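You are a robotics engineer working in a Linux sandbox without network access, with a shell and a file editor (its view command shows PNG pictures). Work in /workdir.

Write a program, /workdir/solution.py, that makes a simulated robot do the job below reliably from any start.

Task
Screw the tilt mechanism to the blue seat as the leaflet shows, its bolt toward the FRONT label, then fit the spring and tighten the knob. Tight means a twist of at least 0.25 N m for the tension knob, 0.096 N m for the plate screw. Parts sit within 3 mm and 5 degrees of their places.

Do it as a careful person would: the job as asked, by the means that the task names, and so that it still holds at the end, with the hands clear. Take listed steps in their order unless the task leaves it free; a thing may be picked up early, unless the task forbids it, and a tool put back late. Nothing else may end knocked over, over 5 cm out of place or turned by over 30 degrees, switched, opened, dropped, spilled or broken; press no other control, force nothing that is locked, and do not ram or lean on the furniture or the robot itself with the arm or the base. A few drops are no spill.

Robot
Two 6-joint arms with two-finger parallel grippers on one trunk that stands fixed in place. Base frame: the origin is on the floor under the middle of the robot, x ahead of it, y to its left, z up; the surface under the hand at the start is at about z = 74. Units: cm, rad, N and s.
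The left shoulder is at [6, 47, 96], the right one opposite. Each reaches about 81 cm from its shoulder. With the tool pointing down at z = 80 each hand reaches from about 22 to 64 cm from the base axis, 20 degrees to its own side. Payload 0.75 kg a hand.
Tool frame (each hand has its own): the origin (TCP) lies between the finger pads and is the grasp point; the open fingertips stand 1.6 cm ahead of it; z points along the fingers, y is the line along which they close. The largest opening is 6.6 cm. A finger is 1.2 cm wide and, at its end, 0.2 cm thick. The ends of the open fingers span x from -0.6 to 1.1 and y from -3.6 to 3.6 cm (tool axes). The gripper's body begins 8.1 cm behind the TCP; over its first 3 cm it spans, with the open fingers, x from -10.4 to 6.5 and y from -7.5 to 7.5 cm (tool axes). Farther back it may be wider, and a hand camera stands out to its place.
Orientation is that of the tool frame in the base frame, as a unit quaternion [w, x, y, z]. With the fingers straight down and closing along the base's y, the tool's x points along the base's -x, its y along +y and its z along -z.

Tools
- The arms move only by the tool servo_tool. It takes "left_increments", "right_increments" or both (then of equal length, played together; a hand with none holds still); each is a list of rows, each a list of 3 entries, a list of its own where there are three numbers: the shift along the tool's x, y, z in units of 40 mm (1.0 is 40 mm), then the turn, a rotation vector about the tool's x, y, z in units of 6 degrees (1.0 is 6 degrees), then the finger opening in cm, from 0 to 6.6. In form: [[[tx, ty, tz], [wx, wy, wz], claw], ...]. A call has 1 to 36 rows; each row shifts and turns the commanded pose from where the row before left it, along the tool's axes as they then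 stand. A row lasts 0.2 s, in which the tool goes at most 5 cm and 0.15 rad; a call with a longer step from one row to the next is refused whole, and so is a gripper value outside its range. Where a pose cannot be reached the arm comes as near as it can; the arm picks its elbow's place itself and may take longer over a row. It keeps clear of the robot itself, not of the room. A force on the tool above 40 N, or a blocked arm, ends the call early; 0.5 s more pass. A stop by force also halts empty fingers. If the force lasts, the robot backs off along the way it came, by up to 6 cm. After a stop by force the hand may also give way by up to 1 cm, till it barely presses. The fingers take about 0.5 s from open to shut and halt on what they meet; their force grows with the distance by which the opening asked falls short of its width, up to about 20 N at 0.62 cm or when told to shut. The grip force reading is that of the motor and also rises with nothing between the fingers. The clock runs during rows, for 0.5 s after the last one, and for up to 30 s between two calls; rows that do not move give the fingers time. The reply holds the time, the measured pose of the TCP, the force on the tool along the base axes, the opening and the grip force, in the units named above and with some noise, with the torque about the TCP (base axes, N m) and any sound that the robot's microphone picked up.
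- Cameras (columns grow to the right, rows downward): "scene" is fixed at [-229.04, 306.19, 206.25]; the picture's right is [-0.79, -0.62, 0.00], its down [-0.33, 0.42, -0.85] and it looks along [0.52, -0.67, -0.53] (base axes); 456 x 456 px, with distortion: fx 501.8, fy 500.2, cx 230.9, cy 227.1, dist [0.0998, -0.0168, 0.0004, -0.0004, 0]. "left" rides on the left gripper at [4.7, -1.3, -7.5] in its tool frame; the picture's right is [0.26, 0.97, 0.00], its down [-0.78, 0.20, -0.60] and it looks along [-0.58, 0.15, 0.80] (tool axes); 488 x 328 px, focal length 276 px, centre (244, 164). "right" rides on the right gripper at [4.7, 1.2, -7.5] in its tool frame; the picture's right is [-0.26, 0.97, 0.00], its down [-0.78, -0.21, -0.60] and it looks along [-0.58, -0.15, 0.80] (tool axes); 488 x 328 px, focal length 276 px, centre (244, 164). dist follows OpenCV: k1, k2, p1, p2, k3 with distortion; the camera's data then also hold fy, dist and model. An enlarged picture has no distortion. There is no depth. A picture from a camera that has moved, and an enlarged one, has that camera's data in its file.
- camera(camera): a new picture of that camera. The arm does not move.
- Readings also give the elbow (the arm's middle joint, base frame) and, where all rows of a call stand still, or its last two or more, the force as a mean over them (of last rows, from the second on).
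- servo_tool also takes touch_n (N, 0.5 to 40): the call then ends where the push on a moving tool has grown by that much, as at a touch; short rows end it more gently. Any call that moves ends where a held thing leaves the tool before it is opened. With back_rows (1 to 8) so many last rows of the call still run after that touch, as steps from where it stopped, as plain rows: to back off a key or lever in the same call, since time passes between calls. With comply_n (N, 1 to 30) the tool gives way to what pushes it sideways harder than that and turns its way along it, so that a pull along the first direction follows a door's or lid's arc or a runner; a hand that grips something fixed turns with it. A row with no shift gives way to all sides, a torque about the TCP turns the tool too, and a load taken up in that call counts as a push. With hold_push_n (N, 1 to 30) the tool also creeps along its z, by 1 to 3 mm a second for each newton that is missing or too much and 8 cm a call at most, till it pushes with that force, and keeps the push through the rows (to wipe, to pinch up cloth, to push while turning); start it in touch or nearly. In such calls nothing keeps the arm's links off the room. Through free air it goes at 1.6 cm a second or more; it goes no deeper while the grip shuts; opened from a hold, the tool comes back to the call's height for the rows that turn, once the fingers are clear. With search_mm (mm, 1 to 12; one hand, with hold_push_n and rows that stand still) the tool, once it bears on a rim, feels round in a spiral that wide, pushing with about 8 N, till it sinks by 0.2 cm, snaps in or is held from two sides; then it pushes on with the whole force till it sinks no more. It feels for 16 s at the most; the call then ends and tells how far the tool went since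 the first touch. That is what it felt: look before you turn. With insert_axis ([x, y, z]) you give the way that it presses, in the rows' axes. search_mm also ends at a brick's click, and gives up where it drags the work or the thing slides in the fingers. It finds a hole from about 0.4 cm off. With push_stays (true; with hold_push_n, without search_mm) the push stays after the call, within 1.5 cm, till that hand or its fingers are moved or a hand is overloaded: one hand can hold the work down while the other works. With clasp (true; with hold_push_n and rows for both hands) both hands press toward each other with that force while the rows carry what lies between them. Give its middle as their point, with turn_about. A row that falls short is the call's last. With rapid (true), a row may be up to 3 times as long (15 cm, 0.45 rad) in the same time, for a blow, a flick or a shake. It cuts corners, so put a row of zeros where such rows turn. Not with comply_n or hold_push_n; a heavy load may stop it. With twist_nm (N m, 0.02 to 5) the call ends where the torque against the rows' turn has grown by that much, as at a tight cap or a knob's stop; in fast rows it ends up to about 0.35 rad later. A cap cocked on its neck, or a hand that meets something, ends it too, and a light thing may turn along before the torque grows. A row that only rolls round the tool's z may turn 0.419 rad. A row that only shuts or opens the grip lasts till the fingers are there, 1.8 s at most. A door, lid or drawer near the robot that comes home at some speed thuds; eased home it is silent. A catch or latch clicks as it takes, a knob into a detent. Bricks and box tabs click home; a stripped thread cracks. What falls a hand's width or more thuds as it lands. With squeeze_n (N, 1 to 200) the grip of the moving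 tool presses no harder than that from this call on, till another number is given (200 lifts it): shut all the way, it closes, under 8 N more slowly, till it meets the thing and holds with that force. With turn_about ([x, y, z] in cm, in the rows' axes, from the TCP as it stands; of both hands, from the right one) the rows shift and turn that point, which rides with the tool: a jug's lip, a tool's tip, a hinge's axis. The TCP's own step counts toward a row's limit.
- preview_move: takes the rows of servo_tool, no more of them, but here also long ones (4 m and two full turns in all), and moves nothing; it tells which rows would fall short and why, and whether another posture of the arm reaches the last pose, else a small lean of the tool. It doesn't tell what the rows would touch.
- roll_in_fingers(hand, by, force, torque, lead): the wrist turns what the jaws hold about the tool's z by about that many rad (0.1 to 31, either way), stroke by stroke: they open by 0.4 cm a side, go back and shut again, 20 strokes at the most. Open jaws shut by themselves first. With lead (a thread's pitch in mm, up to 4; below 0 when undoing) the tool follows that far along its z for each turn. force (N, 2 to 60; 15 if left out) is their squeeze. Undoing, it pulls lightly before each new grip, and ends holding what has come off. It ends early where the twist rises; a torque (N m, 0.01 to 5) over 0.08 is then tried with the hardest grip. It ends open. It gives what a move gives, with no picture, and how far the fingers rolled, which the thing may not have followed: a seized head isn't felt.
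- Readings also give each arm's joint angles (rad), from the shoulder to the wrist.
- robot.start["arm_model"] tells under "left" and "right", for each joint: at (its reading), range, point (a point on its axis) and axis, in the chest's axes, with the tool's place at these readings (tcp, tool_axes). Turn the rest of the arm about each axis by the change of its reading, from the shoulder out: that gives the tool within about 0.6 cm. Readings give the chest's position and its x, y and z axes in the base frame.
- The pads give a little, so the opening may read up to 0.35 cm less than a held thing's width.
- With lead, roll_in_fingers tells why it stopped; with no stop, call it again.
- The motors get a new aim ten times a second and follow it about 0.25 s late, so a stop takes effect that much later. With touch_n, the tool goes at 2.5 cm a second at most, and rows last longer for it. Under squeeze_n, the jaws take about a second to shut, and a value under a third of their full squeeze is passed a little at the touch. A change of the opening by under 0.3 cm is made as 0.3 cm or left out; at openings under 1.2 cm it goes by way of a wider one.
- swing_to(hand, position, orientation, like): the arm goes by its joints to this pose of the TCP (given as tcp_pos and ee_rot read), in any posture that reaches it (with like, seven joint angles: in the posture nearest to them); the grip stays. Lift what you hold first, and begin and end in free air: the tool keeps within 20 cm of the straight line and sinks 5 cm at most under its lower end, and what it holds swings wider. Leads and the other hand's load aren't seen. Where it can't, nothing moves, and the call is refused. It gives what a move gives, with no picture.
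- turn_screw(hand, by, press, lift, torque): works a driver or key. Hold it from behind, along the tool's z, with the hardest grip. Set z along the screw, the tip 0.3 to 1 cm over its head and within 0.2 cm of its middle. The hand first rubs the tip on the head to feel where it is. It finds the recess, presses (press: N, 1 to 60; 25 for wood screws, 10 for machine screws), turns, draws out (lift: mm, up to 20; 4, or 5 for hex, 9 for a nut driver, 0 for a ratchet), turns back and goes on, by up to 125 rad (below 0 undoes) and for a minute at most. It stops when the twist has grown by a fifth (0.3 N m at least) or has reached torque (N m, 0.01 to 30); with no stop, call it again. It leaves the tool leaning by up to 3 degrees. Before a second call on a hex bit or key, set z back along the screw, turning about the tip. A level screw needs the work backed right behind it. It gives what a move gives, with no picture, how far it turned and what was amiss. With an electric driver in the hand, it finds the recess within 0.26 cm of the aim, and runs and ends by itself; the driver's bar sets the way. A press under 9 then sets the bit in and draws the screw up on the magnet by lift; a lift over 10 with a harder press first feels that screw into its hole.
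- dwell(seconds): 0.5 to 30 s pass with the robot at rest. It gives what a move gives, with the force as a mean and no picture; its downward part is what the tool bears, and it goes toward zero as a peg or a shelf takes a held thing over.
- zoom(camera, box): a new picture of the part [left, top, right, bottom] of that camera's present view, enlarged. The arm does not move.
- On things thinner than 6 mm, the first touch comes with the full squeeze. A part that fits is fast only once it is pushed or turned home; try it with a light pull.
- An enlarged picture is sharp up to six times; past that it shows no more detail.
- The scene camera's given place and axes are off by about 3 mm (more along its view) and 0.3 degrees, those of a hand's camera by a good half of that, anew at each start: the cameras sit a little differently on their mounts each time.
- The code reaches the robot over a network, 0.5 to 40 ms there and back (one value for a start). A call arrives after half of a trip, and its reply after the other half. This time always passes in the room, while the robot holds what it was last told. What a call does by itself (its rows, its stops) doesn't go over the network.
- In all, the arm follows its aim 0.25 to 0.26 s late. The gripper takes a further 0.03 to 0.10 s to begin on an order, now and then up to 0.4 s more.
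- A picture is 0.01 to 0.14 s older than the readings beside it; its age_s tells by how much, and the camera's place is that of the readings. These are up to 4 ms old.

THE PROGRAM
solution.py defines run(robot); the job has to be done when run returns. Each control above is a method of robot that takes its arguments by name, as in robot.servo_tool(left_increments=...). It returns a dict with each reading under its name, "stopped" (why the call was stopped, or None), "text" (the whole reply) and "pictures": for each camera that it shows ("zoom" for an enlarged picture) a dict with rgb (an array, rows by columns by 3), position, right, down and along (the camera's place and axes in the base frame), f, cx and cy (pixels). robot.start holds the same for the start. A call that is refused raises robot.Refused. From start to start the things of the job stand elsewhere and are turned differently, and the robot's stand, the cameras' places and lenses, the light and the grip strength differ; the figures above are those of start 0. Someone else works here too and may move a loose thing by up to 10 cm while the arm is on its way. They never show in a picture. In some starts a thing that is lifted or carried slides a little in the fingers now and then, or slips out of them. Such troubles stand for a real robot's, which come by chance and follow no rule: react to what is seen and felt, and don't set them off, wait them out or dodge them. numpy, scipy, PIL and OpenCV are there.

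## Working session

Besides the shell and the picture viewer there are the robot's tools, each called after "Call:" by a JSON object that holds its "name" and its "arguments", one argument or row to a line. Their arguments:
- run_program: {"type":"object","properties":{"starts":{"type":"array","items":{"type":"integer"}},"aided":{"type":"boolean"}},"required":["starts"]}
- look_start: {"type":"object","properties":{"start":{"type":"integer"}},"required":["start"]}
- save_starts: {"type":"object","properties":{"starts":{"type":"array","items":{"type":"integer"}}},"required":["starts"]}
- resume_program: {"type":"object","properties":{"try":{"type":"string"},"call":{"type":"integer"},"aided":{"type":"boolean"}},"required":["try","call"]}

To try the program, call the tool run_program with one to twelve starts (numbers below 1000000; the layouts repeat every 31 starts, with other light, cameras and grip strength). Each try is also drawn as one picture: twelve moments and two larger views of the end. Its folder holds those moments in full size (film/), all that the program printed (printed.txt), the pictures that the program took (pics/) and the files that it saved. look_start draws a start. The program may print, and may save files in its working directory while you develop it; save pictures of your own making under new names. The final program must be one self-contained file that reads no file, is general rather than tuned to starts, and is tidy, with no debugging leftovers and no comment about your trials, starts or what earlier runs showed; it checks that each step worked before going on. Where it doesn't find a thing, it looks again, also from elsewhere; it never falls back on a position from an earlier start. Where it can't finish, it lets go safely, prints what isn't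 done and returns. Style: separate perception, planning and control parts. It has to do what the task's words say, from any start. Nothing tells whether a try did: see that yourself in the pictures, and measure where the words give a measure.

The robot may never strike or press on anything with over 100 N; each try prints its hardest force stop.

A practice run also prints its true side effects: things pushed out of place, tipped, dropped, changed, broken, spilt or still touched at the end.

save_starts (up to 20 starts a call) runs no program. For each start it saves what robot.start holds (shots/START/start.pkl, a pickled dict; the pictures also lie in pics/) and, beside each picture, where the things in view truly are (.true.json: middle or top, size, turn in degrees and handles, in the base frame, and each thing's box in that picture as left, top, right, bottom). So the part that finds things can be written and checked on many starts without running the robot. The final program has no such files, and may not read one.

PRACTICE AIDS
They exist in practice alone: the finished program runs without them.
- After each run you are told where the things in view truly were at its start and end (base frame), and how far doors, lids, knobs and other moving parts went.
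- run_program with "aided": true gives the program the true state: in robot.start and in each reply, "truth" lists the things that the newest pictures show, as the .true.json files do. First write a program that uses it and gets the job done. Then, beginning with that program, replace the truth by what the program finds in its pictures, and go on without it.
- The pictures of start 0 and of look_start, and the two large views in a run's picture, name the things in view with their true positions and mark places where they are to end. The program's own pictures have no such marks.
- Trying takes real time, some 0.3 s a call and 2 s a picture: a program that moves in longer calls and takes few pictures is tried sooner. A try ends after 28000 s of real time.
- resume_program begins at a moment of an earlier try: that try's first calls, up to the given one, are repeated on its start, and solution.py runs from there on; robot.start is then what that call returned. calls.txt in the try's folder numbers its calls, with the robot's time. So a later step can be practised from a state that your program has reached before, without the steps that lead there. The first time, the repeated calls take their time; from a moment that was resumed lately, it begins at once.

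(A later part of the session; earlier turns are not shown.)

```bash
cd /workdir && cat src/50_control.py
```

```text
# ======================================================================================
# Control
# ======================================================================================

class Dropped(Failure):
    """What a hand held has left it."""


class Bumped(Failure):
    """A move was ended by something in its way."""


class Tight(Failure):
    """A turn was ended by the twist against it."""


class NoPath(Failure):
    """No free way leads to a posture."""


class Link:
    """The connection to the robot; keeps the newest readings."""

    def __init__(self, robot):
        self.robot = robot
        self.reading = robot.start
        self.at_rest = True
        self.clicks = 0

    def call(self, tool, **arguments):
        reply = getattr(self.robot, tool)(**arguments)
        self.clicks += "heard: click" in reply["text"]
        if "left_tcp_pos" in reply:
            self.reading = reply
            self.at_rest = tool == "dwell"
        return reply


class Hand:
    """Moves one arm, making up for the sag and the friction of its soft joints."""

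    OPEN = 6.6
    STIFFNESS = np.array([70.0, 270.0, 200.0, 55.0, 150.0, 30.0]) * 100   # N cm per rad
    SAG = np.array([0.0, 3.1, 2.5, 11.0, 7.0, 0.0]) / 1000                # rad per N m of the arm's weight
    FRICTION = np.array([2.8, 2.3, 2.0, 2.5, 3.3, 2.8]) / 1000            # rad by which a moving joint trails
    GRIND = np.array([0.0, 1.7, 1.8, 8.0, 1.5, 0.0]) / 1000               # more of that per N m that it bears

    def __init__(self, link, name, obstacles):
        self.link = link
        self.name = name
        self.arm = Arm(name, link.robot.start)
        self.body = Body(self.arm)
        self.planner = Planner(self.body, obstacles)
        self.opening = self.OPEN
        self.bias = np.zeros(6)
        self._joints = None, None
        self.lag = np.zeros(6)
        self.pivot = None
        self.command = self.origin = self.q

    # ---- readings

    @property
    def q(self):
        if self._joints[0] is not self.link.reading:
            self._joints = self.link.reading, self.arm.joints_of(self.link.reading)
        return self._joints[1]

    @property
    def pose(self):
        return self.arm.tool(self.q)

    @property
    def gap(self):
        return self.link.reading[self.name + "_finger_gap"]

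    def cover(self):
        """Centres and radii of spheres that cover the arm and its gripper."""
        centres, radii = self.body.spheres(self.q, load=False)
        return centres[0], radii

    def rest(self, seconds=0.5):
        """Stands still; gives the mean force on the tool."""
        reply = self._check(self.link.call("dwell", seconds=seconds))
        return np.array(reply.get(self.name + "_mean force", reply[self.name + "_force"]))

    # ---- single calls

    def _check(self, reply):
        if why := reply["stopped"]:
            self.command = self.q
            kind = Dropped if "left the tool" in why else Tight if "torque grew" in why else Bumped
            raise kind(f"{self.name} hand: {why}")
        return reply

    def aim(self, command, splits=3):
        """Sends the joints straight to a command."""
        pose = self.arm.chain(command)[0]
        try:
            reply = self.link.call("swing_to", hand=self.name, position=pose.p.tolist(),
                                   orientation=np.roll(Rotation.from_matrix(pose.R).as_quat(), 1).tolist(),
                                   like=np.insert(command, 2, 0.0).tolist())
        except self.link.robot.Refused:
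            if not splits or self.planner.distance(command, self.command) < 4:
                return self.lead([self.command, command])
            self.aim((self.command + command) / 2, splits - 1)
            return self.aim(command, splits - 1)
        self.command = np.array(command)
        return self._check(reply)

    def play(self, rows, **options):
        for i in range(0, len(rows), 36):
            reply = self._check(self.link.call("servo_tool", **{self.name + "_increments": rows[i:i + 36]}, **options))
        return reply

    def grip(self, opening, rows=3, **options):
        """Opens or shuts the fingers; gives the gap."""
        self.opening = opening
        self.play([[[0, 0, 0], [0, 0, 0], opening]] * rows, **options)
        self.body.opening = self.gap
        return self.gap

    def picture(self, around=None, span=None):
        """A picture of this hand's camera; with a point and a span (cm), enlarged to show that much round it."""
        if not self.link.at_rest:
            self.rest()
        view = View(self.arm, self.q, self.gap)
        zoom = 1.0 if around is None else min(6.0, SIZE[1] * view.grain(around) / span)
        if zoom < 1.2:
            reply = self.link.call("camera", camera=self.name)
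        else:
            corner = np.clip(view.project(around) - SIZE / zoom / 2, 0, SIZE - SIZE / zoom)
            reply = self.link.call("zoom", camera=self.name, box=[*corner.tolist(), *(corner + SIZE / zoom).tolist()])
        return View(self.arm, self.q, self.gap, next(iter(reply["pictures"].values())), self.planner.other.cover())

    # ---- moves

    def offset(self, q, sense, point=(0.0, 0.0, 0.0), push=(0.0, 0.0, 0.0)):
        """By how much to overshoot a posture when the joints move in a sense and a point of the tool pushes."""
        own = self.arm.weight(q)
        extra = (self.arm.jacobian(q)[2] * self.body.weight + self.arm.jacobian(q, point)[:3].T @ push)
        friction = self.FRICTION + self.GRIND * np.abs(own - extra / 100)
        return self.bias - self.SAG * own + extra / self.STIFFNESS + sense * friction

    def move(self, q):
        """A straight joint move."""
        self.origin = self.q
        self.aim(q + self.offset(q, np.clip((q - self.q) / 0.003, -1, 1)))

    def lead(self, commands, pace=0.12, **options):
        """Sends the joints through close-set commands, the first being the present one; pace is a row's turn."""
        poses, rows = [self.arm.chain(q)[0] for q in commands], []
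        for i, (a, b) in enumerate(zip(poses, poses[1:])):
            ease = 2 if i in (0, len(poses) - 2) else 1
            parts = ease * math.ceil(max(norm(b.p - a.p) / 3, norm(log_rot(a.R.T @ b.R)) / pace, 0.1))
            for k in range(parts):
                step = a.toward(b, k / parts).inverse() @ a.toward(b, (k + 1) / parts)
                rows.append([(step.p / 4).tolist(), (log_rot(step.R) / deg(6)).tolist(), self.opening])
        self.command = commands[-1]
        self.play(rows, **options)

    def follow(self, path, pace=0.12, **options):
        """Goes smoothly through close-set postures, the first being the present one."""
        commands = [b + self.offset(b, np.clip((b - a) / 0.002, -1, 1)) for a, b in zip(path, path[1:])]
        self.lead([self.command] + commands, pace, **options)

    def route(self, goal, ignore):
        """A free path to a posture, and if it keeps the hand's tilt: it should with a load, must with a heavy one."""
        steady, heavy = len(self.body.load) > 0, self.body.weight > 5
        path = self.planner.route(self.q, goal, steady, ignore, 500 if heavy or not steady else 120)
        if path is None and steady and not heavy:
            steady, path = False, self.planner.route(self.q, goal, False, ignore)
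        if path is None:
            raise NoPath(f"no free path for the {self.name} hand")
        dbg('travel', steady, [self.arm.tool(q).p.round() for q in path]) if len(self.body.load) else 0
        return path, steady

    def swing(self, path):
        """Goes along a path by straight joint moves, short ones with a heavy load; tells if the shoulder kept up."""
        for a, b in zip(path, path[1:]):
            stride = 7 if self.body.weight else 45
            parts = math.ceil(max(self.planner.distance(a, b) / stride, np.abs(b - a).max() / 1.6, 0.1))
            for q in np.linspace(a, b, parts + 1)[1:]:
                self.move(q)
                if self.q[1] > q[1] + 0.035:
                    dbg('SHOULDER', self.q, q, self.body.moment(self.q))
                    self.body.weaken(self.q)
                    self.relax()
                    return False
        return True

    def travel(self, goal, ignore=()):
        """Goes to a posture by a planned path."""
        self.bias *= 0.5
        for _ in range(4):
            path, steady = self.route(goal, ignore)
            if steady:
                for a, b in zip(path, path[1:]):
                    self.follow(self.planner.leg(a, b, steady))
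            if steady or self.swing(path):
                return
        raise NoPath(f"the {self.name} shoulder does not lift its load")

    def visit(self, goal):
        """Tries to travel to a posture that is not essential; after a bump the arm goes back. Tells if it got there."""
        try:
            self.travel(goal)
        except NoPath:
            return False
        except Bumped:
            self.move(self.origin)
            return False
        return True

    def posture(self, pose, swivel=False):
        """The posture for a pose close by. An overloaded shoulder stays if the held thing may pivot instead."""
        if self.pivot is not None and self.body.overloaded(self.q)[0] and pose.p[2] > self.pose.p[2] - 2:
            return self.arm.without_shoulder(self.q, pose, self.pivot, swivel)
        q = self.arm.solve(pose, self.q, 0.0)
        if q is None or np.abs(q - self.q).max() > 1.0:
            raise Failure(f"the {self.name} hand cannot reach {pose.p.round(1)} from where it is")
        return q

    def rate(self, goal, way):
        """How the joints turn for each cm that the tool comes along a way up to a pose."""
        return (self.posture(goal) - self.posture(goal.shifted(-0.1 * way))) / 0.1

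    def slide(self, goal, step=1.5):
        """Goes to a pose along a straight line."""
        path = self.planner.line(self.q, goal, step)
        if path is None:
            raise Failure(f"the {self.name} hand cannot reach {goal.p.round(1)} in a straight line")
        self.follow(path)

    def approach(self, goal, point=(0.0, 0.0, 0.0), way=-UP, within=0.04, tries=8):
        """Comes up to a pose along a way, again and again, until a point of the tool lands true."""
        rate = self.rate(goal, way)
        sense = np.where(rate < 0, -1.0, 1.0)
        for attempt in range(tries):
            q = self.posture(goal)
            back = q - sense * np.clip(np.abs(rate), 0.012, 0.1)
            self.aim(back + self.offset(back, -sense))
            self.aim(q + self.offset(q, sense))
            self.bias += (q - self.q) / (attempt + 1.2)
            miss = self.pose(point) - goal(point)
            aside = norm(miss - way * (miss @ way))
            if aside < within * (1 + 0.1 * attempt) and abs(miss @ way) < 0.15:
                break
        self.lag = self.command - q
        return aside

    def advance(self, goal, point=(0.0, 0.0, 0.0), press=0.0):
        """Goes on after an approach, with the joints trailing as they did there. A point may press down (N)."""
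        q = self.posture(goal)
        self.aim(q + self.lag - press * self.arm.jacobian(q, point)[2] / self.STIFFNESS)
        return (self.pose(point) - goal(point))[2]

    def step(self, goal, way=-UP):
        """A short move along a way."""
        q = self.posture(goal)
        self.aim(q + self.offset(q, np.clip(self.rate(goal, way) / 0.002, -1, 1)))

    def rise(self, *heights, way=UP):
        """Goes straight up, or along another way, to these distances from where it is, step by step."""
        begin = self.pose
        for height in heights:
            self.step(begin.shifted(height * way), way)

    def shove(self, point, way, distance, back):
        """Pushes what a point of the tool meets close by over a distance, then backs off. Gives how far that went.

        The arm is a soft spring: it is wound up in steps no longer than what is left to go, so nothing overshoots.
        """
        begin, J = self.pose, self.arm.jacobian(self.q, point)
        give = way @ J[:3] @ (J[:3].T @ way / self.STIFFNESS)
        sense = np.clip(np.linalg.solve(J, np.r_[way, 0, 0, 0]) / 0.002, -1, 1)
        wound = gone = moved = 0.0
        touch = None
        while moved < distance - 0.03 and wound / give < 15 and (touch is not None or gone < 2.2):
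            step = float(np.clip(0.7 * (distance - moved), 0.07, 0.6)) if wound / give > 2 else min(0.25, 2 * give)
            q = self.posture(begin.shifted((gone + step) * way))
            self.aim(q + self.offset(q, sense, point, wound / give * way))
            went = (self.pose(point) - begin(point)) @ way - gone
            gone, wound = gone + went, wound + step - went
            touch = None if wound < max(0.7 * give, 0.14) else gone if touch is None else touch
            moved = 0.0 if touch is None or wound / give < 2 else gone - touch - 0.04
            dbg('      shove F %.1f step %.2f went %.3f moved %.2f' % (wound / give, step, went, moved), (self.pose(point) - begin(point) - gone * way).round(2))
        self.step(begin.shifted(gone * way), -way)
        self.step(begin.shifted((gone - back) * way), -way)
        return moved

    def relax(self):
        """Stops pushing on whatever the hand touches."""
        self.aim(self.q + self.offset(self.q, np.zeros(6)))

    def hold(self, spheres, frame, weight=0.0, pivots=False):
        """Notes that the hand holds a thing that lies at a frame, and if it may pivot about that frame's origin."""
        self.pivot = self.pose.inverse()(frame.p) if pivots else None
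        spheres = np.array(spheres, float)
        self.body.load = np.c_[(self.pose.inverse() @ frame)(spheres[:, :3]), spheres[:, 3]]
        self.body.weight = weight

    def pick_up(self, kind, place, grip):
        """Grips a round thing and lifts it a little. Gives its pose in the tool's frame, or None if it is missed."""
        way, point = unit(grip.pose.p - self.arm.tool(grip.before).p), grip.pose.inverse()(place.p)
        self.grip(grip.opening)
        self.travel(grip.before)
        if kind.NEAR < 1:
            self.approach(grip.pose.shifted(-kind.NEAR * way), point, way)
            self.advance(grip.pose)
        else:
            self.approach(grip.pose.shifted(-kind.NEAR * way), way=way, within=0.08, tries=3)
            self.slide(grip.pose, 0.8)
        gap, out = self.grip(0.0), UP if place.R[2, 2] > 0.99 else -way
        dbg('gap', gap, self.pose(point) - place.p, grip.style, grip.pose.R[:, 2])
        if not (kind.WIDTHS[0] < gap < kind.WIDTHS[1] if grip.style else gap > 0.5 * kind.WIDTHS[0]):
            self.planner.shun(self.q)
            return self.let_go(kind, out)
        seen, meant = (pose.inverse()(place.p) for pose in (self.pose, grip.pose))
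        held = Pose([seen[0], meant[1], seen[2]], grip.pose.R.T @ place.R)
        self.hold(kind.SPHERES, self.pose @ held)
        self.planner.obstacles.pop(kind.NAME, None)
        self.rise(0.4, 0.9, 1.5, 3.5, way=out)
        return held

    def let_go(self, kind, way=UP):
        """Opens the fingers and goes up, clear of the thing."""
        if kind.NEAR < 1:
            self.release(max(kind.OPENING, self.gap + 0.6))
            self.rise(0.4, 0.9, 1.5, 3.5, way=way)
        else:
            self.relax()
            self.release(kind.OPENING)
            self.slide(self.pose.shifted(6.5 * way))

    def withdraw(self):
        """Opens the fingers wide and goes back along them."""
        self.release(self.OPEN)
        self.slide(self.pose.shifted(-6 * self.pose.R[:, 2]))

    def release(self, opening):
        self.body.load, self.body.weight, self.pivot = np.zeros((0, 4)), 0.0, None
        self.grip(opening)
```

```bash
cd /workdir && cat src/63_screws.py
```

```text
class ScrewStep:
    """Stands a screw in each hole. Those beyond the right hand's reach pass through a hole that both hands reach."""

    def __init__(self, bench):
        self.bench = bench
        self.salvage = Salvage(bench)
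        self.stock = [0, 1, 2, 3]
        self.heads = bench.heads
        self.puts = {}
        self.drift = np.zeros((4, 3))   # by how much each hole was last seen off its noted place

    def head_at(self, k):
        return np.r_[(self.bench.seat(Seat.HOLES[k]) + self.drift[k])[:2], Screw.STANDING]

    def standing(self, hand, k):
        """Where the head of the screw in a hole shows; None if there is none."""
        head = self.head_at(k)
        return self.bench.inspect(hand, head, lambda view: find_head(view, Screw.ON_PLATE, head, 0.5, 0.58), views=3)

    def in_block(self, slot):
        """Where the head of the screw in a slot of the block shows; None if there is none."""
        bench = self.bench
        spot = bench.places[ScrewBlock](ScrewBlock.HEADS[slot])
        return bench.inspect(bench.right, spot, lambda view: find_head(view, Screw.ON_WOOD, spot, 0.8, 0.7),
                             [ScrewBlock.NAME])

    def fetch(self, k):
        """Takes a screw from the block to a hole; the block is looked for anew if none shows."""
        bench = self.bench
        bench.inspect(bench.right, self.hole_at(k), lambda view: self.sight(view, k))
        for _ in range(3):
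            for slot in self.stock:
                head = self.in_block(slot)
                if head is not None:
                    self.stock.remove(slot)
                    if not self.bring(Pose(head), self.plan(Pose(head), [bench.right], [k])):
                        self.stock.append(slot)
                    return
            bench.find(bench.right, ScrewBlock, [bench.places[ScrewBlock].p], 12)
        self.stock, bench.lost = self.stock[1:], bench.places[ScrewBlock].p

    def plan(self, place, hands, holes):
        """The best way to take a screw from a place to one of some holes: hand, hole, and the grips there and here."""
        options = []
        for hand in hands:
            takes = hand.planner.grips(Screw, place, 3.5, head_on=place.R[2, 2] < 0.99)
            for k in holes:
                pair = hand.planner.pair(takes, self.puts[hand, k])
                if pair is not None:
                    options.append((pair[0].cost + pair[1].cost + 0.5 * holes.index(k), hand, k, *pair))
        return min(options, key=lambda option: option[0])[1:] if options else None

    def hole_at(self, k):
        return self.bench.places[Mechanism](Seat.HOLES[k]) + self.drift[k]

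    def sight(self, view, k):
        """Notes where a hole of the plate shows in a picture, as the light seat drifts; gives that place or None."""
        seen = find_hole(view, self.hole_at(k), 0.6)
        dbg('   sight', k, self.drift[k], seen if seen is None else seen - self.hole_at(k))
        if seen is not None:
            self.drift[k] += seen - self.hole_at(k)
        return seen

    def target(self, hand, k):
        """Where the held screw's tip is to go: between the insert and the plate's hole."""
        if hand.pose.inverse()(self.hole_at(k))[0] > -0.5:   # else the screw hides the hole
            view = hand.picture(self.hole_at(k), 3.5)
            view.gap = Hand.OPEN   # it shows past the fingertips
            self.sight(view, k)
        return 0.7 * (self.bench.seat(Seat.HOLES[k]) + self.drift[k]) + 0.3 * self.hole_at(k)

    def sink(self, hand, tip, goal, height):
        """Lowers the tip from a height over the plate toward its goal; gives how far it stays above that."""
        hand.approach(goal.shifted((Mechanism.PLATE + height) * UP), tip, within=0.05, tries=4)
        for depth in (0.2, 0.62):
            if hand.advance(goal.shifted(-depth * UP), tip) > 0.25:
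                break
        return (hand.pose(tip) - goal(tip))[2]

    def put(self, hand, held, grip, k):
        """Lowers the held screw into a hole, feeling round about if it stops short. Tells if it went in."""
        bench, tip, stops = self.bench, held(Screw.TIP), []
        bench.make_room(hand, grip.before)
        hand.travel(grip.before)
        target = self.target(hand, k)
        for radius, angle in [(0.0, 0)] + [(r, a + 200 * r) for r in (0.17, 0.33) for a in range(0, 360, 60)]:
            goal = Pose(target + rot_z(deg(angle))[:, 0] * radius - grip.pose.R @ tip, grip.pose.R)
            height = max([0.4] + [stop for stop, _ in stops])
            stops.append((self.sink(hand, tip, goal, height), goal))
            dbg('   sink', k, radius, angle, hand.pose(tip) - goal(tip))
            lowest, best = min(stops, key=lambda stop: stop[0])
            deep = max(-0.37, max(stop for stop, _ in stops) - 0.65)
            if lowest < deep and best is not goal:
                hand.rise(0.4, 0.9)
                lowest = self.sink(hand, tip, best, height)
            if lowest < deep:
                return True
            hand.rise(0.4, 0.9)
        hand.rise(2.5)
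        return False

    def bring(self, place, plan):
        """Takes a screw to a hole; tells if it came away. If it ends elsewhere, that spot is noted."""
        if plan is None:
            raise Failure("a screw is out of reach")
        bench, (hand, k, take, put) = self.bench, plan
        dbg('bring', hand.name, k, take.pose.R[:, 2], put.pose.R[:, 2])
        bench.make_room(hand, take.before)
        held = hand.pick_up(Screw, place, take)
        if held is None:
            return False
        if self.put(hand, held, put, k):
            hand.let_go(Screw)
            self.heads[k] = self.standing(hand, k)
            bench.lost = self.head_at(k) if self.heads[k] is None else None
            dbg('stands', k, self.heads[k])
        else:
            bench.lost = self.put_aside(hand, held, put)
        return True

    def put_aside(self, hand, held, grip):
        """Stands the held screw on a free spot of the seat, to be taken anew."""
        places = [Pose(spot - Screw.TIP) for spot in self.bench.seat(Seat.FREE)]
        options = [(place, other) for place in places
                   for other in hand.planner.grips(Screw, place, 3.5, styles=[grip.style])]
        if not options:
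            raise Failure("a screw does not go into its hole")
        return self.salvage.set_down(hand, Screw, held, *min(options, key=lambda option: option[1].cost))

    def retrieve(self, free):
        """Looks for the lost screw in the holes close by, else wherever it lies, and takes it to a free hole."""
        bench, spot = self.bench, self.bench.lost
        slots = bench.places[ScrewBlock](ScrewBlock.HEADS)
        for k in (k for k in free if norm((self.head_at(k) - spot)[:2]) < 3):
            self.heads[k] = self.standing(bench.nearer(spot), k)
            if self.heads[k] is not None:
                bench.lost = None
                return
        for slot in (slot for slot in range(4) if slot not in self.stock and norm((slots[slot] - spot)[:2]) < 6):
            if self.in_block(slot) is not None:
                self.stock, bench.lost = self.stock + [slot], None
                return
        known = [head for head in self.heads if head is not None]
        known += [*slots[self.stock], bench.places[Mechanism](Mechanism.BOLT)]
        place, hands = self.salvage.find(Screw, spot, known), (bench.left, bench.right)
        bench.lost, plan = place.p, self.plan(place, hands, free)
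        if plan is None:
            bench.lost = self.salvage.lay_out(Screw, place, lambda other: self.plan(other, hands, free))
        else:
            self.bring(place, plan)

    def run(self):
        bench = self.bench
        left, right = bench.left, bench.right
        if all(head is not None for head in self.heads):
            return
        self.puts = {(hand, k): hand.planner.grips(Screw, Pose(self.head_at(k)), 3.5)
                     for hand in (left, right) for k in range(4)}
        costs = {key: min((grip.cost for grip in grips), default=99) for key, grips in self.puts.items()}
        station = min(range(4), key=lambda k: costs[left, k] + costs[right, k])
        remote = [k for k in range(4) if k != station and costs[right, k] > costs[left, k] + 1.5]
        order = remote + [k for k in range(4) if k not in remote and k != station] + [station]
        dbg(np.round(list(costs.values()), 1), station, order)
        for _ in range(24):
            free = [k for k in order if self.heads[k] is None]
            if not free:
                return
            try:
                if bench.lost is not None:
                    self.retrieve(free)
                elif free[0] in remote and station not in free:
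                    place, bench.lost, self.heads[station] = Pose(self.heads[station]), self.heads[station], None
                    bench.park(right)
                    self.bring(place, self.plan(place, [left], free[:1]))
                    bench.park(left)
                else:
                    self.fetch(station if free[0] in remote else free[0])
            except Dropped:
                bench.after_drop()
                dbg('TROUBLE', bench.lost)
        raise Failure("not all screws could be set in")
```

```bash
cd /workdir && cat src/60_task.py src/61_salvage.py
```

```text
# ======================================================================================
# The job
# ======================================================================================

class Bench:
    """The two hands, what is known of the things, and the ways to look at them."""

    MIDDLE = np.array([50.0, 2.0, Seat.TOP])
    UNSEEN = ("unseen on the left", "unseen on the right")

    def __init__(self, robot):
        self.link = Link(robot)
        self.obstacles = {
            "table": [Box([12, -300, 0], [300, 300, TABLE])],
            "wall": [Box([-50, -300, 0], [300, -61, 300])],
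            "seat": [Box([18, -25, TABLE], [85, 30, Seat.TOP])],
            "leaflet": [Box([62, -40, TABLE], [300, 40, 103])],
            "unseen on the left": [Box([25, 18, TABLE], [90, 62, 86])],
            "unseen on the right": [Box([15, -52, TABLE], [90, -12, 80]), Box([40, -52, TABLE], [90, -20, 98])]}
        self.left, self.right = (Hand(self.link, name, self.obstacles) for name in ("left", "right"))
        self.left.planner.other, self.right.planner.other = self.right, self.left
        self.starts = {hand: hand.q for hand in (self.right, self.left)}
        self.seat = None
        self.places = {}
        self.heads = [None] * 4
        self.lost = None   # where the thing that is being fitted was last, if it is to be looked for

    def other(self, hand):
        return hand.planner.other

    def nearer(self, point):
        return min((self.right, self.left), key=lambda hand: norm(point - hand.arm.shoulder) - 12 * hand.arm.side)

    def after_drop(self):
        """Notes where a hand has lost its load, and takes that hand up."""
        hand = max((self.left, self.right), key=lambda hand: len(hand.body.load))
        self.lost = hand.pose.p
        hand.release(hand.gap)
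        hand.rise(1.0, 4.0)

    def ground(self, point):
        """The point below or above another on which a small thing would come to lie."""
        level = TABLE
        boxes = [box for name in ("seat", ScrewBlock.NAME, ToolBlock.NAME) for box in self.obstacles.get(name, [])[:1]]
        for box in boxes + self.obstacles.get(Mechanism.NAME, [])[1:2]:
            if box.distance(np.r_[point[:2], box.centre[2]]) < 0:
                level = max(level, box.centre[2] + box.half[2])
        if Mechanism.NAME in self.obstacles:
            rim = self.places[Mechanism](Mechanism.RIM.points)
            if cv2.pointPolygonTest(np.float32(rim[:, :2]), (float(point[0]), float(point[1])), False) > 0:
                level = max(level, rim[0, 2])
        return np.r_[point[:2], level]

    def stand_down(self):
        """Lowers what the hands still hold onto whatever is below, lets go, and takes both hands clear."""
        for hand in (self.left, self.right):
            if len(hand.body.load):
                centres, radii = hand.pose(hand.body.load[:, :3]), hand.body.load[:, 3]
                height = min(centre[2] - radius - self.ground(centre)[2] for centre, radius in zip(centres, radii))
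                with contextlib.suppress(Failure):
                    hand.slide(hand.pose.shifted(-max(height, 0.0) * UP), 0.8)
                self.lost = hand.pose.p
            with contextlib.suppress(Failure):
                if hand.opening < Hand.OPEN:
                    hand.withdraw()
        for hand in (self.left, self.right, self.left):
            with contextlib.suppress(Failure):
                self.park(hand)

    def finish(self):
        """Ends with the hands empty, and back where they began."""
        self.stand_down()
        for hand, q in self.starts.items():
            with contextlib.suppress(Failure):
                hand.visit(q)

    def park(self, hand):
        """Takes an empty hand out of the other one's way."""
        q = hand.arm.solve(Pose(hand.arm.shoulder + [26, -hand.arm.side * 2, 16], DOWN), np.zeros(6))
        if hand.planner.distance(q, hand.q) > 2:
            hand.travel(q)

    def make_room(self, hand, goal):
        """Parks the other hand if it is near this one's way."""
        way, other = np.linspace(hand.q, goal, 8), self.other(hand)
        if Planner.gaps(*hand.body.spheres(way), *other.body.spheres(other.q)).min() < 10:
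            self.park(other)

    def watch(self, hand, points, distance, slant, times=1, views=4, ignore=()):
        """Goes from vantage to vantage until each point has been shown so many times; yields at each."""
        points, ignore = points.reshape(-1, 3), self.UNSEEN + tuple(ignore)
        if hand.opening < Hand.OPEN and not len(hand.body.load):
            hand.grip(Hand.OPEN)
        postures = [q for k in hand.planner.random.integers(len(points), size=6) for q in hand.planner.vantages(
            (points[k] + points.mean(0)) / 2, distance, slant, 10)]
        shown = np.array([hand.planner.in_sight(q, points, ignore) for q in postures]).reshape(-1, len(points))
        wanted, eyes = np.full(len(points), times), []
        for _ in range(views):
            gains = (shown * (wanted > 0)).mean(1) / max((wanted > 0).mean(), 0.2)
            for i, q in enumerate(postures):
                sight = unit(hand.arm.camera(q).p - points.mean(0))
                likeness = max((max(0.0, 1 - norm(sight - eye) / 0.6) for eye in eyes), default=0.0)
                gains[i] *= (1 - 0.7 * likeness) / (1 + hand.planner.distance(q, hand.q) / 500)
            if not postures or gains.max() < 0.1:
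                return
            best = int(gains.argmax())
            if hand.visit(postures[best]):
                eyes.append(unit(hand.arm.camera(hand.q).p - points.mean(0)))
                wanted -= shown[best]
                yield
            shown[best] = False

    # ---- loose things

    def note(self, kind, pose):
        self.places[kind] = pose
        self.obstacles[kind.NAME] = [Box(low, high, pose) for low, high in kind.BOXES]

    def survey(self, hand, centre, half, ignore=()):
        """Pictures that together show a square of the table or the seat."""
        region = centre + grid(np.linspace(-1, 1, 9), np.linspace(-1, 1, 9)) * np.r_[np.ones(2) * half, 0] + UP
        return [hand.picture() for _ in self.watch(hand, region, (30, 44), (0, deg(40)), 2, 7, ignore)]

    def find(self, hand, kind, centres, half):
        """Looks for a thing within half of one of some centres, from ever new places."""
        for attempt in range(3):
            views = self.survey(hand, centres[0], half + 3 * attempt, [kind.NAME])
            for centre in centres if views else ():
                pose = locate(views, kind, centre, half + 6 + 3 * attempt)
                if pose is not None:
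                    old = self.places.get(kind, pose).yaw
                    yaw = old + wrap(pose.yaw - old, kind.PERIOD) if kind.PERIOD else 0.0
                    return self.note(kind, Pose(pose.p, rot_z(yaw)))
        raise Failure(f"the {kind.NAME} was not found")

    def inspect(self, hand, spot, finder, ignore=(), views=2):
        """Shows a finder enlarged pictures of a spot from nearly above, from new places until it finds something."""
        points, looked = spot + grid([-1, 1], [-1, 1], 0.3), 0
        for distance, slant in (((14, 24), 25), ((18, 32), 35), ((20, 40), 50)):
            for _ in self.watch(hand, points, distance, (0, deg(slant)), views, views - looked, ignore):
                found, looked = finder(hand.picture(spot, 3.5)), looked + 1
                if found is not None:
                    return found
            if looked == views:
                return None
        if not looked:
            raise Failure(f"the {hand.name} hand gets no view of {spot.round(1)}")
        return None

    def survey_tools(self):
        """Finds the things that lie to the right of the seat."""
        centre = np.array([self.seat.p[0] + 1, -29.0, TABLE])
        self.park(self.left)
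        views, kinds = [], [ToolBlock, ScrewBlock, Spring, Knob]
        for attempt in range(4):
            views += self.survey(self.right, centre, np.array([24, 14]) + 3 * attempt)
            for kind in kinds:
                pose = None if kind in self.places else locate(views, kind, centre, 27 + 3 * attempt)
                if pose is not None:
                    self.note(kind, pose)
            if all(kind in self.places for kind in kinds):
                self.obstacles[Driver.NAME] = [Box(*ToolBlock.TOOLS, self.places[ToolBlock])]
                del self.obstacles["unseen on the right"]
                return
        raise Failure("not found: " + ", ".join(kind.NAME for kind in kinds if kind not in self.places))

    def check(self, kind, views, half=1.5):
        """Finds a thing at about its noted place. Gives how far it has shifted, or None if it is not there."""
        old = self.places[kind]
        pose = locate(views, kind, old.p, half, old.yaw, 0.25)
        if pose is None:
            return None
        self.note(kind, pose)
        return norm(pose.p - old.p)

    def look_again(self, hand, kind):
        """Finds a round thing anew, at its noted place or else round about. Gives how far it has shifted."""
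        old = self.places[kind].p
        for _ in range(3):
            top = self.places[kind].p + kind.HEIGHT * UP
            views = [hand.picture() for _ in self.watch(
                hand, top + grid([-2, 2], [-2, 2], 0.3), (17, 26), (0, deg(25)), 2, 2, [kind.NAME])]
            if views and self.check(kind, views) is not None:
                return norm(self.places[kind].p - old)
            self.find(hand, kind, [old], 12)
        raise Failure(f"the {kind.NAME} is not seen well")

    # ---- the seat, and the arms' errors

    def set_seat(self, pose):
        self.seat = pose
        self.obstacles["seat"] = [Box(low, high, pose, Seat.CORNER) for low, high in Seat.BOXES]
        self.obstacles["leaflet"] = [Box([pose.p[0] + behind, pose.p[1] - 38, TABLE], [300, pose.p[1] + 38, top])
                                     for behind, top in ((20, 79), (23, 86), (26, 102))]

    def spot_seat(self, hand):
        """Finds the seat's inserts anywhere before the robot."""
        region = self.MIDDLE + grid(np.linspace(-17, 17, 7), np.linspace(-14, 14, 7))
        for _ in self.watch(hand, region, (34, 46), (0, deg(45)), times=6, views=8, ignore=("leaflet",)):
            seat = seat_from_nuts(find_nuts(hand.picture(), self.MIDDLE, 34))
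            if seat is not None:
                return seat
        raise Failure("the seat's inserts were not found")

    def calibrate(self):
        """Looks at the seat's inserts from many postures, to learn the seat's place and both arms' errors."""
        self.park(self.right)
        for _ in range(3):
            self.set_seat(self.spot_seat(self.left))
            calibration = Calibration([self.left.arm, self.right.arm])
            for hand in (self.left, self.right):
                self.park(self.other(hand))
                holes = self.seat(Seat.HOLES)
                postures = hand.planner.vantages(self.seat.p, (24, 40), (0, deg(62)), 50, margin=4.5)
                for hole in holes:
                    postures += hand.planner.vantages(hole, (14, 22), (0, deg(62)), 8, margin=4.5)
                for q in hand.planner.in_order(hand.q, calibration.telling(hand.arm, postures, holes, 12)):
                    if hand.visit(q):
                        view = hand.picture()
                        if calibration.add(view, self.seat, find_nuts(view, self.seat.p, 18)):
                            self.seat, errors = calibration.solve(self.seat)
            views = [view for view, _, _ in calibration.sightings]
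            side = label_side(views, self.seat)
            if side and min(sum(view.arm is arm for view in views) for arm in calibration.arms) >= 8 \
                    and np.percentile(errors, 90) < 1.2:
                self.set_seat(self.seat @ Pose(R=rot_z(0 if side > 0 else math.pi)))
                return errors
        raise Failure("the pictures of the seat do not agree")


class Salvage:
    """Finds round things that have fallen, and lays them out so that a hand can stand them up."""

    def __init__(self, bench):
        self.bench = bench
        self.views = []   # the pictures of the spot that was examined last

    def levels(self, point, half):
        """The point on each level of the ground round about it."""
        spread = np.linspace(-half, half, 5)
        levels = {round(self.bench.ground(point + offset)[2], 2) for offset in grid(spread, spread).reshape(-1, 3)}
        return [np.r_[point[:2], level] for level in sorted(levels)]

    def examine(self, hand, kind, spot):
        """Looks closely at a point of the ground from several sides; gives the thing's pose if it lies there."""
        middle = spot + 0.3 * kind.SIZE * UP
        points = middle + grid([-0.5, 0.5], [-0.5, 0.5]) * kind.SIZE
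        self.views, distance = [], np.array([17, 27]) + max(0.0, 1.5 * kind.SIZE - 9)
        for slant in np.radians([(8, 32), (30, 55)]):
            if len(self.views) < 2:
                self.views += [hand.picture(middle, 2.6 * kind.SIZE)
                               for _ in self.bench.watch(hand, points, distance, slant, 3, 4, [kind.NAME])]
        score, pose = fit_fallen(self.views, kind, self.levels(spot, 1.0)) if len(self.views) > 1 else (0.0, None)
        dbg('examine', kind.NAME, spot, round(score, 2), pose and (pose.p, pose.R[:, 2]))
        return pose if score >= kind.LOOK.sure else None

    def find(self, kind, spot, known=()):
        """Searches ever wider squares round a spot, the likeliest places first; known are those of like things."""
        bench, tried, span = self.bench, list(known), 9 + kind.SIZE
        hand, spots = bench.nearer(spot), []
        bench.park(bench.other(hand))
        bench.obstacles[kind.NAME] = [bench.obstacles[name][0].raised(kind.SIZE - 1.5) for name in ("table", "seat")]

        def away(point, others, share):
            return all(norm((point - other)[:2]) > share * kind.SIZE for other in others)

        def examined(least, count):
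            for score, place in sorted(spots, key=lambda found: -found[0]):
                if count and score > least and away(place, tried, 0.6):
                    dbg('likely', round(score, 2), place)
                    tried.append(place)
                    count, pose = count - 1, self.examine(hand, kind, place)
                    if pose is not None and away(pose(middle_of(kind)), known, 0.4):
                        (low, _), (high, r) = np.min(kind.PROFILE, axis=0), np.max(kind.PROFILE, axis=0)
                        bench.obstacles[kind.NAME] = [Box((-r, -r, low), (r, r, high), pose)]
                        return pose
            return None

        for half in (5, 12, 20, 28):
            count = math.ceil(half / (0.35 * span))
            spread = (np.arange(count) - (count - 1) / 2) * 2 * half / count
            tiles = np.array([bench.ground(point) + 0.5 * UP for point in spot + grid(spread, spread).reshape(-1, 3)])
            looks = np.zeros(len(tiles), int)
            for _ in bench.watch(hand, tiles, (22, 32), (0, deg(35)), 3, 2 * count + 1, [kind.NAME]):
                for k in np.flatnonzero(hand.planner.in_sight(hand.q, tiles, [kind.NAME]) & (looks < 3)):
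                    looks[k] += 1
                    view = hand.picture(tiles[k], 0.7 * span + 2 * kind.SIZE)
                    spots += [(score - norm((place - spot)[:2]) / 150, place)
                              for score, place in self.likely(view, kind, tiles[k], 0.6 * span)]
                if pose := examined(0.52, 2):
                    return pose
            if pose := examined(0.0, 4):
                return pose
        raise Failure(f"the {kind.NAME} that fell was not found")

    def likely(self, view, kind, centre, half):
        """The points of the ground at which a picture shows something like the thing, with their scores."""
        spots, levels = [], self.levels(centre, half)
        for level in (b for a, b in zip([np.zeros(3)] + levels, levels) if b[2] > a[2] + 0.5):
            for score, pose in spot_fallen(view, kind, level, half):
                spot = np.r_[pose(middle_of(kind))[:2], level[2]]
                if any(abs(other[2] - level[2]) < 0.5 for other in self.levels(spot, 0.8)):
                    spots.append((score, spot))
        return spots

    def pinches(self, hand, kind, place):
        """Any ways to get the fingers round a fallen thing, the best first: those that close across it."""
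        found, (length, width) = [], (np.ptp(kind.PROFILE, axis=0)[0], 2 * np.max(kind.PROFILE, axis=0)[1])
        for azimuth, lean, roll in itertools.product(range(0, 360, 30), (8, 30, 45, 57), (0, 180)):
            R = leaning(math.atan2(place.R[1, 2], place.R[0, 2]) + deg(azimuth), deg(lean), deg(roll))
            askew = abs(R[:, 1] @ place.R[:, 2])
            if length * askew + width * (1 - askew) < Hand.OPEN or askew < 0.6:
                opening = min(Hand.OPEN, kind.OPENING + 0.5 * kind.SIZE * askew)
                pose = kind.grasp(place, R) if askew < 0.1 else Pose(place(middle_of(kind)) - 1.2 * R[:, 2], R)
                found += [grip._replace(cost=grip.cost + 3 * askew)
                          for grip in hand.planner.reaches(kind, place, pose, opening, kind.NEAR + 2.5, True)]
        return sorted(found, key=lambda grip: grip.cost)

    def free_spots(self, kind, place):
        """Free points of the ground, far from the table's edges: near a place, on the seat or to the left of it."""
        bench, point, away = self.bench, place(middle_of(kind)), min(2.2 * kind.SIZE, 13)
        own = np.r_[point[:2], min(bench.ground(point)[2], TABLE if point[2] < Seat.TOP else math.inf)]
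        spots = [own] + [own + away * rot_z(deg(angle))[:, 0] for angle in (0, 45, -45, 90, -90, 135, -135)]
        spots += [*bench.seat(Seat.FREE), np.r_[bench.seat.p[:2] + [-10, 31], TABLE]]
        boxes, safe = bench.right.planner.boxes([kind.NAME]), Box((-17, -50, -9), (20, 50, 9), Pose(bench.seat.p))
        return [spot for spot in spots
                if safe.distance(spot) < 0 and len(self.levels(spot, 0.6 * kind.SIZE)) == 1
                and abs(bench.ground(spot)[2] - spot[2]) < 0.1
                and min(box.distance(spot + 2.5 * UP) for box in boxes) > 2.1]

    def lay_out(self, kind, place, usable):
        """Moves a fallen thing to a free spot where it lies so that usable holds for its pose; gives that spot."""
        bench, spheres, boxes = self.bench, np.array(kind.SPHERES), self.bench.right.planner.boxes([kind.NAME])
        takes = sorted(((hand, grip) for hand in (bench.right, bench.left) for grip in self.pinches(hand, kind, place)),
                       key=lambda take: take[1].cost)
        tilts = min(math.acos(max(-1.0, place.R[2, 2])), deg(110)), deg(max(kind.TILTS[:2]))
        for spot, turn in itertools.product(self.free_spots(kind, place), (180, 140, 220, 90, 270, 0)):
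            frame = Pose(spot, rot_z(bench.nearer(spot).arm.bearing(spot) + deg(turn)))
            target, lying = (frame @ resting(kind.PROFILE, tilt) for tilt in tilts)
            if any((box.distance(target(spheres[:, :3])) < spheres[:, 3] - 1.0).any() for box in boxes):
                continue
            options = []
            for hand, take in takes:
                if len(options) < 4:
                    planner, held = hand.planner, place.inverse() @ take.pose
                    spin = math.atan2(-target.R[2, 1], -target.R[2, 0]) - math.atan2(held.R[1, 2], held.R[0, 2])
                    pose = target @ Pose(R=rot_z(spin)) @ held
                    options += [(planner.cost(take, put), hand, take, put)
                                for put in planner.reaches(kind, target, pose, take.opening, kind.NEAR + 2.5, False)]
            if options and usable(lying):
                _, hand, take, put = min(options, key=lambda option: option[0])
                dbg('lay out', hand.name, spot, turn, take.cost, take.pose.R[:, 2], put.pose.R[:, 2])
                bench.make_room(hand, take.before)
                held = hand.pick_up(kind, place, take)
                return place(middle_of(kind)) if held is None else self.set_down(hand, kind, held, target, put)
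        raise Failure(f"the {kind.NAME} that fell is out of reach")

    def set_down(self, hand, kind, held, place, grip):
        """Puts the held thing down at a place and lets go; gives where its middle is then."""
        goal = Pose(place.p - grip.pose.R @ held.p, grip.pose.R)
        self.bench.make_room(hand, grip.before)
        hand.travel(grip.before)
        hand.step(goal.shifted(1.0 * UP))
        hand.approach(goal.shifted(0.7 * UP), tries=2)
        hand.advance(goal)
        hand.let_go(kind)
        return place(middle_of(kind))
```

```bash
cd /workdir && cat src/62_mechanism.py src/70_main.py; cat dev/e44.py
```

```text
class MechanismStep:
    """Carries the mechanism onto the seat and lines its holes up with the inserts."""

    GOOD, FAIR = 0.13, 0.18
    LIFTING_REACH = 35.0
    FINGERTIP = np.array([0.0, 0.0, 1.3])

    def __init__(self, bench):
        self.bench = bench
        self.hand = bench.left

    @property
    def place(self):
        return self.bench.places[Mechanism]

    def lifting_place(self):
        """Where the mechanism is near enough to the shoulder to be lifted high."""
        out = (self.place.p - self.hand.arm.shoulder) * [1, 1, 0]
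        return self.place.shifted(-unit(out) * max(0.0, norm(out) - self.LIFTING_REACH))

    def plan_carry(self):
        """A grip, the postures over the mechanism and over the seat, and the place nearest its own that they reach."""
        seat, hand, options = self.bench.seat, self.hand, []
        for grip, short in itertools.product(Mechanism.GRIPS, (0, 2, 4, 6, 8, 10)):
            place = seat.shifted(short * unit((hand.arm.shoulder - seat.p) * [1, 1, 0]))
            stands = (hand.planner.stands(pose @ grip, -UP, back, [Mechanism.NAME])
                      for pose, back in ((self.place, 8.0), (self.lifting_place(), 9.0), (place, 2.5)))
            for take, lift, put in itertools.product(*stands):
                if min(take[1][4] * lift[1][4], lift[2][4] * put[1][4]) > 0 and abs(take[1] - put[1]).max() < 3.5:
                    cost = max(take[0], lift[0], put[0]) + 2 * (1 + grip.R[2, 2]) + 0.1 * short + (short > 0)
                    options.append((cost, grip, take[2], put[2], place))
        if not options:
            raise Failure("no grip carries the mechanism to the seat")
        return min(options, key=lambda option: option[0])[1:]

    def pushers(self, spot, way):
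        """The ways to push at a spot with shut fingers, or with a hand astride the housing; the cheapest first."""
        found = []
        for hand in (self.bench.left, self.bench.right):
            opening, hand.body.opening = hand.body.opening, 0.0
            for turn, lean, roll in itertools.product(range(-120, 121, 30), (0, 14, 28, 40, 50), (0, 90, 180, 270)):
                R = leaning(math.atan2(way[1], way[0]) + deg(turn), deg(lean), deg(roll))
                overhang = max(0.0, R[:, 2] @ way / R[2, 2])
                pose = Pose(spot - (1.2 + overhang) * way - R @ self.FINGERTIP, R)
                for strain, q, over in hand.planner.stands(pose, -UP, 3.0, ["other arm"], 0.7)[:1]:
                    cost = strain + (lean / 50) ** 2 + 2 * overhang + 0.1 * np.abs(q[3:]).sum()
                    found.append((cost + 0.3 * (hand is not self.hand), hand, pose, over, 0.0))
            hand.body.opening = opening
        for pose in (self.place @ grip for grip in Mechanism.GRIPS):
            if norm(np.cross(spot - pose.p, way)[2]) < 0.1 and abs(way @ pose.R[:, 1]) > 0.99:
                for strain, q, over in self.hand.planner.stands(pose, -UP, 6.0, [Mechanism.NAME, "other arm"])[:1]:
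                    found.append((strain + 2 + pose.R[2, 2], self.hand, pose, over, Hand.OPEN))
        return sorted(found, key=lambda pusher: pusher[0])

    def plan_push(self):
        """The first of a few pushes that bring the mechanism to its place: its pusher, way, length and effect."""
        place, seat = self.place, self.bench.seat
        middle, arm = Mechanism.MIDDLE_OF_WEIGHT, norm(Seat.HOLES[0])
        wanted = np.r_[place.inverse()(seat(middle))[:2] - middle[:2], arm * wrap(seat.yaw - place.yaw)]
        spots, ways = Mechanism.PUSHES[:, 0], Mechanism.PUSHES[:, 1]
        levers = np.cross(spots - middle, ways)[:, 2]
        effects = np.c_[ways[:, :2], arm * levers / Mechanism.GYRATION ** 2]
        usable = np.ones(len(spots), bool)
        while usable.any():
            amounts = nnls(np.vstack([effects.T, np.full(len(spots), 0.06)]) * usable, np.r_[wanted, 0])[0]
            k = int((amounts * (1 + np.abs(levers) / 4)).argmax())
            way = place.R @ ways[k]
            pushers = self.pushers(place(spots[k]), way)
            dbg('plan', wanted, amounts.round(2), k, [(p[1].name, round(p[0], 1), p[4]) for p in pushers[:1]])
            if pushers and amounts[k] > 0:
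                length = min(amounts[k] * (0.8 if way[0] > 0.5 else 1.0), 3.0)
                effect = np.r_[place.R[:2, :2] @ effects[k, :2], 0, 0, 0, effects[k, 2] / arm] * length
                return pushers[0][1:], way, length * (1 + (levers[k] / Mechanism.GYRATION) ** 2), effect
            usable[k if amounts[k] > 0 else slice(None)] = False
        raise Failure("no hand reaches to push the mechanism into place")

    def straddle(self, pose):
        self.hand.approach(pose.shifted(4.0 * UP), within=0.05, tries=4)
        self.hand.slide(pose, 0.6)

    def take(self, grip):
        """Grips the mechanism from just above; gives the grip as it came out, or None."""
        hand = self.hand
        self.straddle(self.place @ grip)
        if abs(hand.grip(0.0) - Mechanism.WIDTH) > 0.3:
            dbg('gap', hand.gap)
            self.let_go()
            return None
        dbg('gap', hand.gap, hand.pose.p - (self.place @ grip).p)
        hand.hold(Mechanism.SPHERES, self.place, Mechanism.WEIGHT)
        return self.place.inverse() @ hand.pose

    def let_go(self):
        self.hand.release(Hand.OPEN)
        self.hand.slide(self.hand.pose.shifted(4 * UP))

    def carry(self):
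        """Brings the mechanism from the table onto the seat."""
        bench, hand = self.bench, self.hand
        for _ in range(5):
            grip, over, target, place = self.plan_carry()
            hand.travel(over)
            shift = bench.check(Mechanism, [hand.picture()])
            if shift is None:
                bench.find(hand, Mechanism, [self.place.p], 14)
            elif shift < 1.0 and (grip := self.take(grip)):
                break
        else:
            raise Failure("the mechanism could not be gripped")
        del bench.obstacles[Mechanism.NAME]
        hand.body.weight = Mechanism.WEIGHT / 3
        hand.slide(self.lifting_place() @ grip)
        hand.body.weight = Mechanism.WEIGHT
        hand.slide((self.lifting_place() @ grip).shifted(9 * UP))
        hand.travel(target)
        hand.slide((place @ grip).shifted(-0.2 * UP), 0.4)
        hand.body.weight = 0.0
        hand.relax()
        lies = hand.pose @ grip.inverse()
        dbg('lies', lies.p - place.p, lies.yaw - place.yaw)
        bench.note(Mechanism, Pose([*lies.p[:2], Seat.TOP], rot_z(lies.yaw)))
        self.let_go()

    def push(self):
        (hand, pose, over, opening), way, length, effect = self.plan_push()
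        bench = self.bench
        bench.make_room(hand, over)
        hand.grip(opening)
        hand.travel(over)
        if opening:
            self.straddle(pose)
            moved = hand.shove(pose.R.T @ way * -opening / 2, way, length, 0.45)
        else:
            hand.approach(pose.shifted(0.6 * UP), self.FINGERTIP, within=0.1, tries=2)
            hand.step(pose)
            moved = hand.shove(self.FINGERTIP, way, length, 0.8)
        dbg('pushed', hand.name, pose.R[:, 2], way, '%.2f of %.2f' % (moved, length), effect * moved / length)
        bench.note(Mechanism, self.place.nudged(effect * moved / length))
        hand.slide(hand.pose.shifted(4.5 * UP))
        hand.grip(Hand.OPEN)
        if hand is not self.hand:
            bench.park(hand)

    def sight(self, half):
        """For the holes that show: their places in the model, where they lie, and where the inserts below them lie."""
        found = []
        for hole in Seat.HOLES:
            spot = self.place(hole)
            seen = self.bench.inspect(self.hand, spot, lambda view: find_hole_and_nut(view, spot, half))
            if seen is not None:
                found.append((hole, *seen))
        return np.array(found).reshape(-1, 3, 3).transpose(1, 0, 2)

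    def measure(self):
        """Finds the mechanism on the seat by its holes; gives how far the worst one lies from its insert."""
        bench = self.bench
        for half in (1.0, 0.7, 0.7, 1.0):
            model, holes, nuts = self.sight(half)
            pose = fit_some(model, holes, 0.2)
            if pose is None:
                bench.find(self.hand, Mechanism, [self.place.p], 10)
                continue
            bench.note(Mechanism, pose)
            seat = fit_some(model, nuts, 0.2)
            if seat is not None and apart(seat, bench.seat) > 0.35:
                bench.set_seat(seat)
            pose = fit_some(model, bench.seat(model) + holes - nuts, 0.05)
            dbg('measure', self.place.p - bench.seat.p, pose and (pose.p - bench.seat.p, round(pose.yaw - bench.seat.yaw, 4)))
            if pose is not None:
                bench.note(Mechanism, pose)
            if pose is not None or apart(self.place, bench.seat) > 0.45:
                return apart(self.place, bench.seat)
        raise Failure("the mechanism's holes and the inserts are not seen")

    def find(self):
        """Finds the mechanism: below where it left the hand, else where it was last seen, else left of the seat."""
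        bench = self.bench
        if bench.lost is not None:
            below = bench.lost * [1, 1, 0]
            bench.obstacles[Mechanism.NAME] = [Box(below + [-16, -16, TABLE], bench.lost + [16, 16, 2])]
            bench.find(self.hand, Mechanism, [below + TABLE * UP, below + Seat.TOP * UP], 10)
        else:
            last = self.place.p if Mechanism in bench.places else np.array([bench.seat.p[0], 40.0, TABLE])
            bench.find(self.hand, Mechanism, [last], 16)
        bench.obstacles.pop("unseen on the left", None)
        bench.lost = None

    def run(self):
        bench = self.bench
        bench.park(bench.right)
        self.find()
        for attempt in range(24):
            try:
                if self.place.p[2] < Seat.TOP - 1:
                    self.carry()
                else:
                    miss = self.measure()
                    dbg('MISS', miss)
                    if miss < (self.GOOD if attempt < 14 else self.FAIR):
                        return
                    self.push()
            except Dropped:
                dbg('TROUBLE')
                bench.lost = self.hand.pose.p
                self.let_go()
                self.find()
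        raise Failure("the mechanism's holes could not be lined up")


def attempt(bench, name, *actions):
    """Does a step's actions; after trouble it lets go and begins anew, twice at the most. Tells if they got done."""
    for _ in range(3):
        try:
            for action in actions:
                action()
            print("Done:", name)
            return True
        except Exception as trouble:   # whatever it is, the hands must end empty and clear
            print(f"Trouble ({name}): {trouble}")
            dbg(traceback.format_exc())
            bench.stand_down()
    return False


def run(robot):
    bench = Bench(robot)
    bolt = BoltStep(bench)
    steps = [("find the seat", bench.calibrate),
             ("put the mechanism on the seat", MechanismStep(bench).run),
             ("find the small parts and the tools", bench.survey_tools),
             ("screw the mechanism down", ScrewStep(bench).run, DriverStep(bench).run),
             ("fit the spring", lambda: bolt.fit(Spring)),
             ("put the knob on", lambda: bolt.fit(Knob)),
             ("tighten the knob", bolt.tighten)]
    while steps and attempt(bench, *steps[0]):
        steps.pop(0)
    bench.finish()
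    if steps:
        print("Not done:", "; ".join(name for name, *_ in steps))
def stages(rb,J):
    B=J.__dict__.setdefault('B',BoltStep(J)); S=J.__dict__.setdefault('S',ScrewStep(J)); D=J.__dict__.setdefault('D',DriverStep(J))
    return (('cal',lambda:print(J.calibrate().round(2),J.seat.p)),('mech',MechanismStep(J).run),('right',J.survey_tools),('screws',S.run),('driver',S.run,D.run),('spring',lambda:B.fit(Spring)),('knob',lambda:B.fit(Knob)),('tight',B.tighten))
def upto(rb,J,last=None):
    import builtins
    done=J.__dict__.setdefault('done',[])
    for name,*fs in stages(rb,J):
        if name not in done:
            for k in range(3):
                try:
                    for f in fs: f()
                    break
                except Exception as e:
                    print('STEPFAIL',traceback.format_exc()); builtins.print(name,repr(e)[:200]); J.stand_down()
            else: return
            done.append(name); ckpt(rb,J,name)
        if name==last: return
def body(rb,J):
    upto(rb,J); J.finish()
def run(robot): guarded(robot,body)
# emulated slips: SLIP(hand) tells whether this carry is to be dropped
SLIP=lambda hand: False
RNG=np.random.default_rng(1)
_travel,_play=Hand.travel,Hand.play
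def travel(s,goal,ignore=()):
    s.slip_at=None
    if len(s.body.load) and SLIP(s): s.slip_at=RNG.uniform(0.05,0.95)*norm(s.arm.tool(goal).p-s.pose.p); s.slip_from=s.pose.p
    _travel(s,goal,ignore)
    if s.slip_at is not None: s.slip_at=0; s.play([[[0,0,0],[0,0,0],0.0]])
def play(s,rows,**o):
    if getattr(s,'slip_at',None) is None: return _play(s,rows,**o)
    P=s.pose
    for n,r in enumerate(rows):
        P=P@Pose(np.array(r[0])*4,exp_rot(np.array(r[1])*deg(6)))
        if norm(P.p-s.slip_from)>=s.slip_at:
            s.slip_at=None; g=max(s.gap+0.35,1.25); z=[[0,0,0],[0,0,0],g]
            _play(s,rows[:n]+[[r[0],r[1],g] for r in (rows[n:]+[z]*3)[:3]]+[z]*2); s.command=s.q; s.grip(0.0); s.rest(1.0)
            print('SLIPPED at',s.pose.p.round(1),s.gap,[(t['name'][:12],t['centre'],t.get('tilt')) for t in truth(s.link.reading,'') if norm((t['centre']-s.pose.p)[:2])<12 and 'seat' not in t['name'] and 'mech' not in t['name']])
            raise Dropped('emulated')
    return _play(s,rows,**o)
Hand.travel,Hand.play=travel,play
```

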